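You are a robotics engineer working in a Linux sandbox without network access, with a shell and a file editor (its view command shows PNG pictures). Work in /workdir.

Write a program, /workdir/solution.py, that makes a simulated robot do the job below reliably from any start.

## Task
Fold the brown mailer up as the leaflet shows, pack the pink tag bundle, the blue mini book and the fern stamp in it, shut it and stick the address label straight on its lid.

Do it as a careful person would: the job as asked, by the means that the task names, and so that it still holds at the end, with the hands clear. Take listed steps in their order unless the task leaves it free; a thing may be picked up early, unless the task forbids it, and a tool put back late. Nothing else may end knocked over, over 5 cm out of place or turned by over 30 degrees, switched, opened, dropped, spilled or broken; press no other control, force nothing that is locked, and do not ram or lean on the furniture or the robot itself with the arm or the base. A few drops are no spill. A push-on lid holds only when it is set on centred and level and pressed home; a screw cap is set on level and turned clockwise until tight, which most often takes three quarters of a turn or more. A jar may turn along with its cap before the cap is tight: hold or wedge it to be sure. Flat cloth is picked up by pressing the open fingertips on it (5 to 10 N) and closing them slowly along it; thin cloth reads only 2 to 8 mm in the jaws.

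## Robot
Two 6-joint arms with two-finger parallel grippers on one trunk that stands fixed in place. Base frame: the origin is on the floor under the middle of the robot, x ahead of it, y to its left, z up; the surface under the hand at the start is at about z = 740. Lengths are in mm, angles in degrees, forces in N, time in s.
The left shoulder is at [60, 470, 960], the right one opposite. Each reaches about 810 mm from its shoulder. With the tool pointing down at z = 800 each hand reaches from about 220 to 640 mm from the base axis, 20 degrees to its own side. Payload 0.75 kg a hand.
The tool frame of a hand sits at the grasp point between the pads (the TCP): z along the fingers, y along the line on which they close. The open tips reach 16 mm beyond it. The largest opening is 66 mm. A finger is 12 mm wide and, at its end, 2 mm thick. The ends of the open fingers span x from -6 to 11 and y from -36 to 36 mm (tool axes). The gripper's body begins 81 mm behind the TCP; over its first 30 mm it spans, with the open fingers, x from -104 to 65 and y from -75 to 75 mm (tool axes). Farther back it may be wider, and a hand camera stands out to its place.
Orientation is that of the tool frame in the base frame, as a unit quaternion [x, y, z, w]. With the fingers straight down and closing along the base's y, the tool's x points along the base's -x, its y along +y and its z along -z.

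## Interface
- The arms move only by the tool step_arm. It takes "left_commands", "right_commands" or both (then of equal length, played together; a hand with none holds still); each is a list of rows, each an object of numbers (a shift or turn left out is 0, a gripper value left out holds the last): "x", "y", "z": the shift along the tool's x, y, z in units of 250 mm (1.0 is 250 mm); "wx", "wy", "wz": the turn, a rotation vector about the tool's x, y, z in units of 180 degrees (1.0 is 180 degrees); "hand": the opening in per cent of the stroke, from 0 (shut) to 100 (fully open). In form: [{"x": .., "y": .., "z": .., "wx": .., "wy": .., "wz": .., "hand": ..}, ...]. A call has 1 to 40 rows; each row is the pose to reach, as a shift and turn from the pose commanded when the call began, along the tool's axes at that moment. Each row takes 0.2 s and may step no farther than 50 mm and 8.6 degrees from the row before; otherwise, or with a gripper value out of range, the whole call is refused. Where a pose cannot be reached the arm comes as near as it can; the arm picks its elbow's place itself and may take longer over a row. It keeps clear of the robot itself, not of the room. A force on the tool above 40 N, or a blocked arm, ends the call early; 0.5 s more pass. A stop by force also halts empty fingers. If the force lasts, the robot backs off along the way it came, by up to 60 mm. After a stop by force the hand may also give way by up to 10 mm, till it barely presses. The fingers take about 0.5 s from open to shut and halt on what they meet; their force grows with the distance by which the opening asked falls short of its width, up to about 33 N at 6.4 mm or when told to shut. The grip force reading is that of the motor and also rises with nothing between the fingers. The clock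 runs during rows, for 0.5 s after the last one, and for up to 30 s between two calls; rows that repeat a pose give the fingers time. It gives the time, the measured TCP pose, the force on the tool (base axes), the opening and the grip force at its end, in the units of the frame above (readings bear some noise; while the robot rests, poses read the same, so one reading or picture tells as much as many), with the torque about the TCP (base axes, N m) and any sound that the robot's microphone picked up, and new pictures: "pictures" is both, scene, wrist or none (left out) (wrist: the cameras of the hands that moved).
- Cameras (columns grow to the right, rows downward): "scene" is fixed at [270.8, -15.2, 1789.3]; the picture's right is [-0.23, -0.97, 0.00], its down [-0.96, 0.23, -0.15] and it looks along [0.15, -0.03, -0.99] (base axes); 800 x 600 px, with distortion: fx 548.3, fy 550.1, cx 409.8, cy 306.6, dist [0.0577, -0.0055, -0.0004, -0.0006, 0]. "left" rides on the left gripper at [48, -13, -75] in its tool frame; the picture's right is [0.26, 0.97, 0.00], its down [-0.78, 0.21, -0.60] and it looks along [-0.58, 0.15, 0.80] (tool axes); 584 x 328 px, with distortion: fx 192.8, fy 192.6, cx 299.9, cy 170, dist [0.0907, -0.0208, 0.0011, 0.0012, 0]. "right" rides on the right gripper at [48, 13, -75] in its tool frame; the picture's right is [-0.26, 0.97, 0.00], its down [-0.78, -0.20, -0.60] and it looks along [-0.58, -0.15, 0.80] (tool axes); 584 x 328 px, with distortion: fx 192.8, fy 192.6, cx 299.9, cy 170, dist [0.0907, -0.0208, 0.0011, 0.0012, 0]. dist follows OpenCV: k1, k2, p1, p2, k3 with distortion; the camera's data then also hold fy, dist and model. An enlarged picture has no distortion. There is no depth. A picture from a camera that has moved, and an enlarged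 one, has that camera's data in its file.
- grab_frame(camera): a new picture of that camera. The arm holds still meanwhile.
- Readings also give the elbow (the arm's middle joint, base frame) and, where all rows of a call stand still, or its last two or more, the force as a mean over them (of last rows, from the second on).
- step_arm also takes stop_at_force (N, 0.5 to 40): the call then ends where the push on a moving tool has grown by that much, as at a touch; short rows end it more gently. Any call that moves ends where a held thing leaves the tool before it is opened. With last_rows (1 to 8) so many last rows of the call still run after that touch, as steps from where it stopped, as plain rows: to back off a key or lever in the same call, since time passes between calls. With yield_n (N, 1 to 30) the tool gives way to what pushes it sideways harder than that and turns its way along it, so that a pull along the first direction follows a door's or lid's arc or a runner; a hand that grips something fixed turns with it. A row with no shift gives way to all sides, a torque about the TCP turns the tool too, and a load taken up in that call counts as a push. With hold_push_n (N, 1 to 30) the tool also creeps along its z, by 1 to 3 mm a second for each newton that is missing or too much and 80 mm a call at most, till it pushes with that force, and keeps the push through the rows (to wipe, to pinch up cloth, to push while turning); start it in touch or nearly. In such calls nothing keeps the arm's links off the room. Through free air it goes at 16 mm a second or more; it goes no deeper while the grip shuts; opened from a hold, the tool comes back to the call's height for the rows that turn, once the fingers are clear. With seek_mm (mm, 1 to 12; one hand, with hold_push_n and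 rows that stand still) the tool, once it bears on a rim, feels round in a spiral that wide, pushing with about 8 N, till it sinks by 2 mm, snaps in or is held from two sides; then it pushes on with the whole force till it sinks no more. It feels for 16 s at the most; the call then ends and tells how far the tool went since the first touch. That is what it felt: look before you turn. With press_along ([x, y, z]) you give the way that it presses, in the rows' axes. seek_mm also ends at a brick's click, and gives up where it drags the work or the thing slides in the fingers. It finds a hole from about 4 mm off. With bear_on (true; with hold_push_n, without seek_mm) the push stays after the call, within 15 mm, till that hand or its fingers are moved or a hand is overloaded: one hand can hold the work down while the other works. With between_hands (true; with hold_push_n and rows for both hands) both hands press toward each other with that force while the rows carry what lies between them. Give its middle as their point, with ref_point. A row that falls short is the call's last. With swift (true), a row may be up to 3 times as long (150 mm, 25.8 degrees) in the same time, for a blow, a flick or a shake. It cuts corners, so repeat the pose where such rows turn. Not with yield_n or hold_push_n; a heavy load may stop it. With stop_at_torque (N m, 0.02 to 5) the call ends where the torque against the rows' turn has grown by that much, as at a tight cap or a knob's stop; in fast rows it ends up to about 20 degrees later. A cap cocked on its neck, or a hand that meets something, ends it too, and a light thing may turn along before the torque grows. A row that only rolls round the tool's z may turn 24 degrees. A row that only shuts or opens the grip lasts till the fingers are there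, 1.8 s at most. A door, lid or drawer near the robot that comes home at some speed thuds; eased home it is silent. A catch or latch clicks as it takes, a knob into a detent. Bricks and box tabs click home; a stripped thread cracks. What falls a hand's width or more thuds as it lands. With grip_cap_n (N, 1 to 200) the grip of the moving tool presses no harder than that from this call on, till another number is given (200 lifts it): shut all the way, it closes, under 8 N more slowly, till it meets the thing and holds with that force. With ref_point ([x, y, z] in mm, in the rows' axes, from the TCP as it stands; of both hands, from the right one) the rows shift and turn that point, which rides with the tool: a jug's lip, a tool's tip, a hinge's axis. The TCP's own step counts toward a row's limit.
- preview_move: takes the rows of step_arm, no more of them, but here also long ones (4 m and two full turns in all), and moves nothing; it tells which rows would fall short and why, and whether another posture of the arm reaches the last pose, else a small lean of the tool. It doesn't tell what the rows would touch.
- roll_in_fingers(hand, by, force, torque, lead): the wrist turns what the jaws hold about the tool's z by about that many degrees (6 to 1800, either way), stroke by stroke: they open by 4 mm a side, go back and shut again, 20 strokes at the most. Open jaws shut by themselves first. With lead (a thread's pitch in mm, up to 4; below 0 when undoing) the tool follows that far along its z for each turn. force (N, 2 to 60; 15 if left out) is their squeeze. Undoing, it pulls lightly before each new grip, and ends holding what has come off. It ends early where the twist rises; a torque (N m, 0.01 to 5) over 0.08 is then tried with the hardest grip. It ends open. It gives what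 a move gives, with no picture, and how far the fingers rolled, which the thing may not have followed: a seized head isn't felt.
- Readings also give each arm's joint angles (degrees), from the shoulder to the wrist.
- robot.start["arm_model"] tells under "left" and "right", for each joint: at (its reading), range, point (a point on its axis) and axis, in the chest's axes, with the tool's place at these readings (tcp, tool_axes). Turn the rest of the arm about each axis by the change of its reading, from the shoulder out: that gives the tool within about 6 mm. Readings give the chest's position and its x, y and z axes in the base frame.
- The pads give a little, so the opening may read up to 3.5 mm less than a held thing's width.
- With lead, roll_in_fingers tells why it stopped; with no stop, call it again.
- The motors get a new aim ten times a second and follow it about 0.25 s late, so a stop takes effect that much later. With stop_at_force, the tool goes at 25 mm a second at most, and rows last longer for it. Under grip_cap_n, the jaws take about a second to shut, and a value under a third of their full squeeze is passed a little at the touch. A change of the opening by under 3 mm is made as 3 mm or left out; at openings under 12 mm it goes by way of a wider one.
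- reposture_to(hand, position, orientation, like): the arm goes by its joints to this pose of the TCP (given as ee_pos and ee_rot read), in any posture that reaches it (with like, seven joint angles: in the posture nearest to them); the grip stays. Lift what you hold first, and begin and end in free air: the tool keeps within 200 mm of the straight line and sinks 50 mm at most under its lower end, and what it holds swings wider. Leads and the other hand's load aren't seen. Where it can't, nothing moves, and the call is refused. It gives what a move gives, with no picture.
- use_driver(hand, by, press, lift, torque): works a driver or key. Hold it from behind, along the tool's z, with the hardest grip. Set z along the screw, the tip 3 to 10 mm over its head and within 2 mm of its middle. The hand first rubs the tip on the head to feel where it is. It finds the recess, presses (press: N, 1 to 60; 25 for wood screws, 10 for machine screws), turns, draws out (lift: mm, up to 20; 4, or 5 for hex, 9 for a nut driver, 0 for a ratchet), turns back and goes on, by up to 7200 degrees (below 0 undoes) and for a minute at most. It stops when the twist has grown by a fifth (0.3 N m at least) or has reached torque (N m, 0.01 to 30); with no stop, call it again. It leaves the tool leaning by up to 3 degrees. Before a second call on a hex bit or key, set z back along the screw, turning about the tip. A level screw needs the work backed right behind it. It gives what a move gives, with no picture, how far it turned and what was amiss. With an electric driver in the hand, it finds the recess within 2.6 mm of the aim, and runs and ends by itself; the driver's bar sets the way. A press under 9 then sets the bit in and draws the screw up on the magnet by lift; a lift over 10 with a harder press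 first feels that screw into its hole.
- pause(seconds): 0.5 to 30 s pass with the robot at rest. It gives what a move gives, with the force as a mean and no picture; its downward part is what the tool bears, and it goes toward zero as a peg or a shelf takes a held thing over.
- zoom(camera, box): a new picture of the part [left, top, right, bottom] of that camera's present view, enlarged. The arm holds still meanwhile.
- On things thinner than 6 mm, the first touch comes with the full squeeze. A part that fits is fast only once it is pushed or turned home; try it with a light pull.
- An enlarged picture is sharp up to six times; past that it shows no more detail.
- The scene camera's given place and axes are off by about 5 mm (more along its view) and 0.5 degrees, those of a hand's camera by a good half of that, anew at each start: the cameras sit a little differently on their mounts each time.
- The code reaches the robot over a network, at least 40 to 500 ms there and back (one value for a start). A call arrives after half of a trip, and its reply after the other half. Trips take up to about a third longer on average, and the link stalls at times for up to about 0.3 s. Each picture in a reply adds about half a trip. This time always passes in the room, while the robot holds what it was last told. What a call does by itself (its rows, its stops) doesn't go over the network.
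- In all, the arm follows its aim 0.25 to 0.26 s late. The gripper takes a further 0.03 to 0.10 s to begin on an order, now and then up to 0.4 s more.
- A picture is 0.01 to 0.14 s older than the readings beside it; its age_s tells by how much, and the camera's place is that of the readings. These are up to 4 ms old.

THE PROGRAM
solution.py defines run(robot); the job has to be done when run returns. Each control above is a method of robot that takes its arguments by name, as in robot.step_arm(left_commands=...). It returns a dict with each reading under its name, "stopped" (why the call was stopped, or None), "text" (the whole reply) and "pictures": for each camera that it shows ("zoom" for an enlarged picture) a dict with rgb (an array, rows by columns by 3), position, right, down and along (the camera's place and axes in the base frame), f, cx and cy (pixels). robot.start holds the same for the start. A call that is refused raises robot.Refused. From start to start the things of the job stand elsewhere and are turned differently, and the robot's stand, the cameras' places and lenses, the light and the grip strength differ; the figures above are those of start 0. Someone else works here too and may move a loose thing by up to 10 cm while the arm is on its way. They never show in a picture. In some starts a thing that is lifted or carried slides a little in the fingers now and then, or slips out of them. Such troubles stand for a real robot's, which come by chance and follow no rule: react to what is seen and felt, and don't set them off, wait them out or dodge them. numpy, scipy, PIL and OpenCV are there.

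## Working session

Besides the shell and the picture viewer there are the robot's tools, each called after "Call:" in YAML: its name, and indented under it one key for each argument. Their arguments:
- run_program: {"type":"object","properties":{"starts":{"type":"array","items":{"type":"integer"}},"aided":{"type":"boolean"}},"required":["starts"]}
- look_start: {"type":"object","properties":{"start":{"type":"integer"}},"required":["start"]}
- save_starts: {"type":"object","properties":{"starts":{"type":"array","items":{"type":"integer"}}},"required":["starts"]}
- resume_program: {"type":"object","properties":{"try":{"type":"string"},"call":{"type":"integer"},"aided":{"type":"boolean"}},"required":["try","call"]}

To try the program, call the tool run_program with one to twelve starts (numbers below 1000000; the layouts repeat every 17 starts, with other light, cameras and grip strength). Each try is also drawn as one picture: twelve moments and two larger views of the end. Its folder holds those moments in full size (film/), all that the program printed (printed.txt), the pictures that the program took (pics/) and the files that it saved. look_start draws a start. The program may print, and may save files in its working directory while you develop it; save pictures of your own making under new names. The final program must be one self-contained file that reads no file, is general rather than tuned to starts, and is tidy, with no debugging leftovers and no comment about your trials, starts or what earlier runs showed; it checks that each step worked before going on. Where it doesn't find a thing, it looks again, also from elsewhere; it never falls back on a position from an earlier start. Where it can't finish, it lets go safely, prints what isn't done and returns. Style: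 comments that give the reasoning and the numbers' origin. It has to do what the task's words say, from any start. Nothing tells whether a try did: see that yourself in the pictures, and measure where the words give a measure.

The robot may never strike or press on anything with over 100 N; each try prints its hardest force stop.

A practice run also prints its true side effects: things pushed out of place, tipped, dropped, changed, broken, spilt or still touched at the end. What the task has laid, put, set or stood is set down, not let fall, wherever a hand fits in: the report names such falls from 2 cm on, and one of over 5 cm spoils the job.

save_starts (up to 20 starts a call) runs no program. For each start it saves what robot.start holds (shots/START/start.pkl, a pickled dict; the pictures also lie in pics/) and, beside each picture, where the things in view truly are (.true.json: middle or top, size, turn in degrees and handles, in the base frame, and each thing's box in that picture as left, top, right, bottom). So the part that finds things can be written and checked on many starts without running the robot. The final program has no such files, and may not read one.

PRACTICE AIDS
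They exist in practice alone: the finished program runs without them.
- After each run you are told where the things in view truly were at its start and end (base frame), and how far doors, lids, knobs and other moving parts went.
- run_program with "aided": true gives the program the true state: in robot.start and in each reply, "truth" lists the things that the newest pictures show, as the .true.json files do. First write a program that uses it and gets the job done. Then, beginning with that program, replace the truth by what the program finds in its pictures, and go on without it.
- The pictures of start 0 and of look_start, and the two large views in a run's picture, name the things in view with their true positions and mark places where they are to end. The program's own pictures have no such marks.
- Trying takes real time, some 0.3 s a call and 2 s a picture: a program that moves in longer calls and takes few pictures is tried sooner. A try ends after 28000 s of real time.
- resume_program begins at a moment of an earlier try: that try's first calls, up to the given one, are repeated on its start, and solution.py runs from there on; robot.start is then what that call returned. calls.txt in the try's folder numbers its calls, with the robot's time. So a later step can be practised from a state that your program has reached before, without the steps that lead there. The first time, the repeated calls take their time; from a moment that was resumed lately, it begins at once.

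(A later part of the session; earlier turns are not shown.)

View /workdir/view/lab297.png

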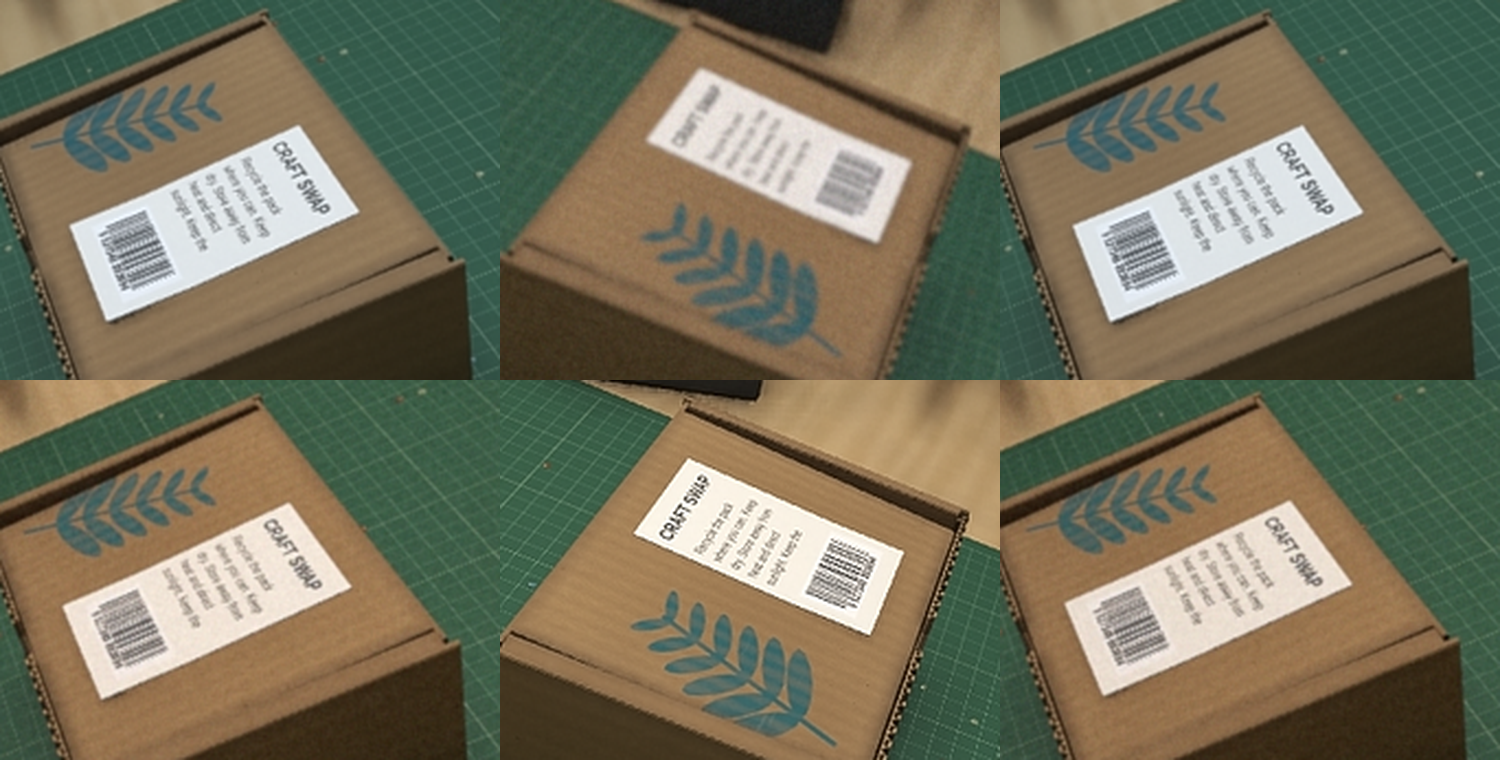

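```bash
cd /workdir && cmp solution.py old/final_084.py && echo same && wc -l solution.py && python -c "import ast;ast.parse(open('solution.py').read());print('ok')" && grep -nE "open\(|np\.load|pickle|imread|imwrite|truth|\.save\(" solution.py | head -20; grep -niE "start [0-9]|run [0-9]|trial|try [0-9]|debug|earlier run" solution.py | head
```

```text
same
2157 solution.py
ok
426:        """How near the hand is to the platform, in truth or as the robot reckons it from its readings."""
```

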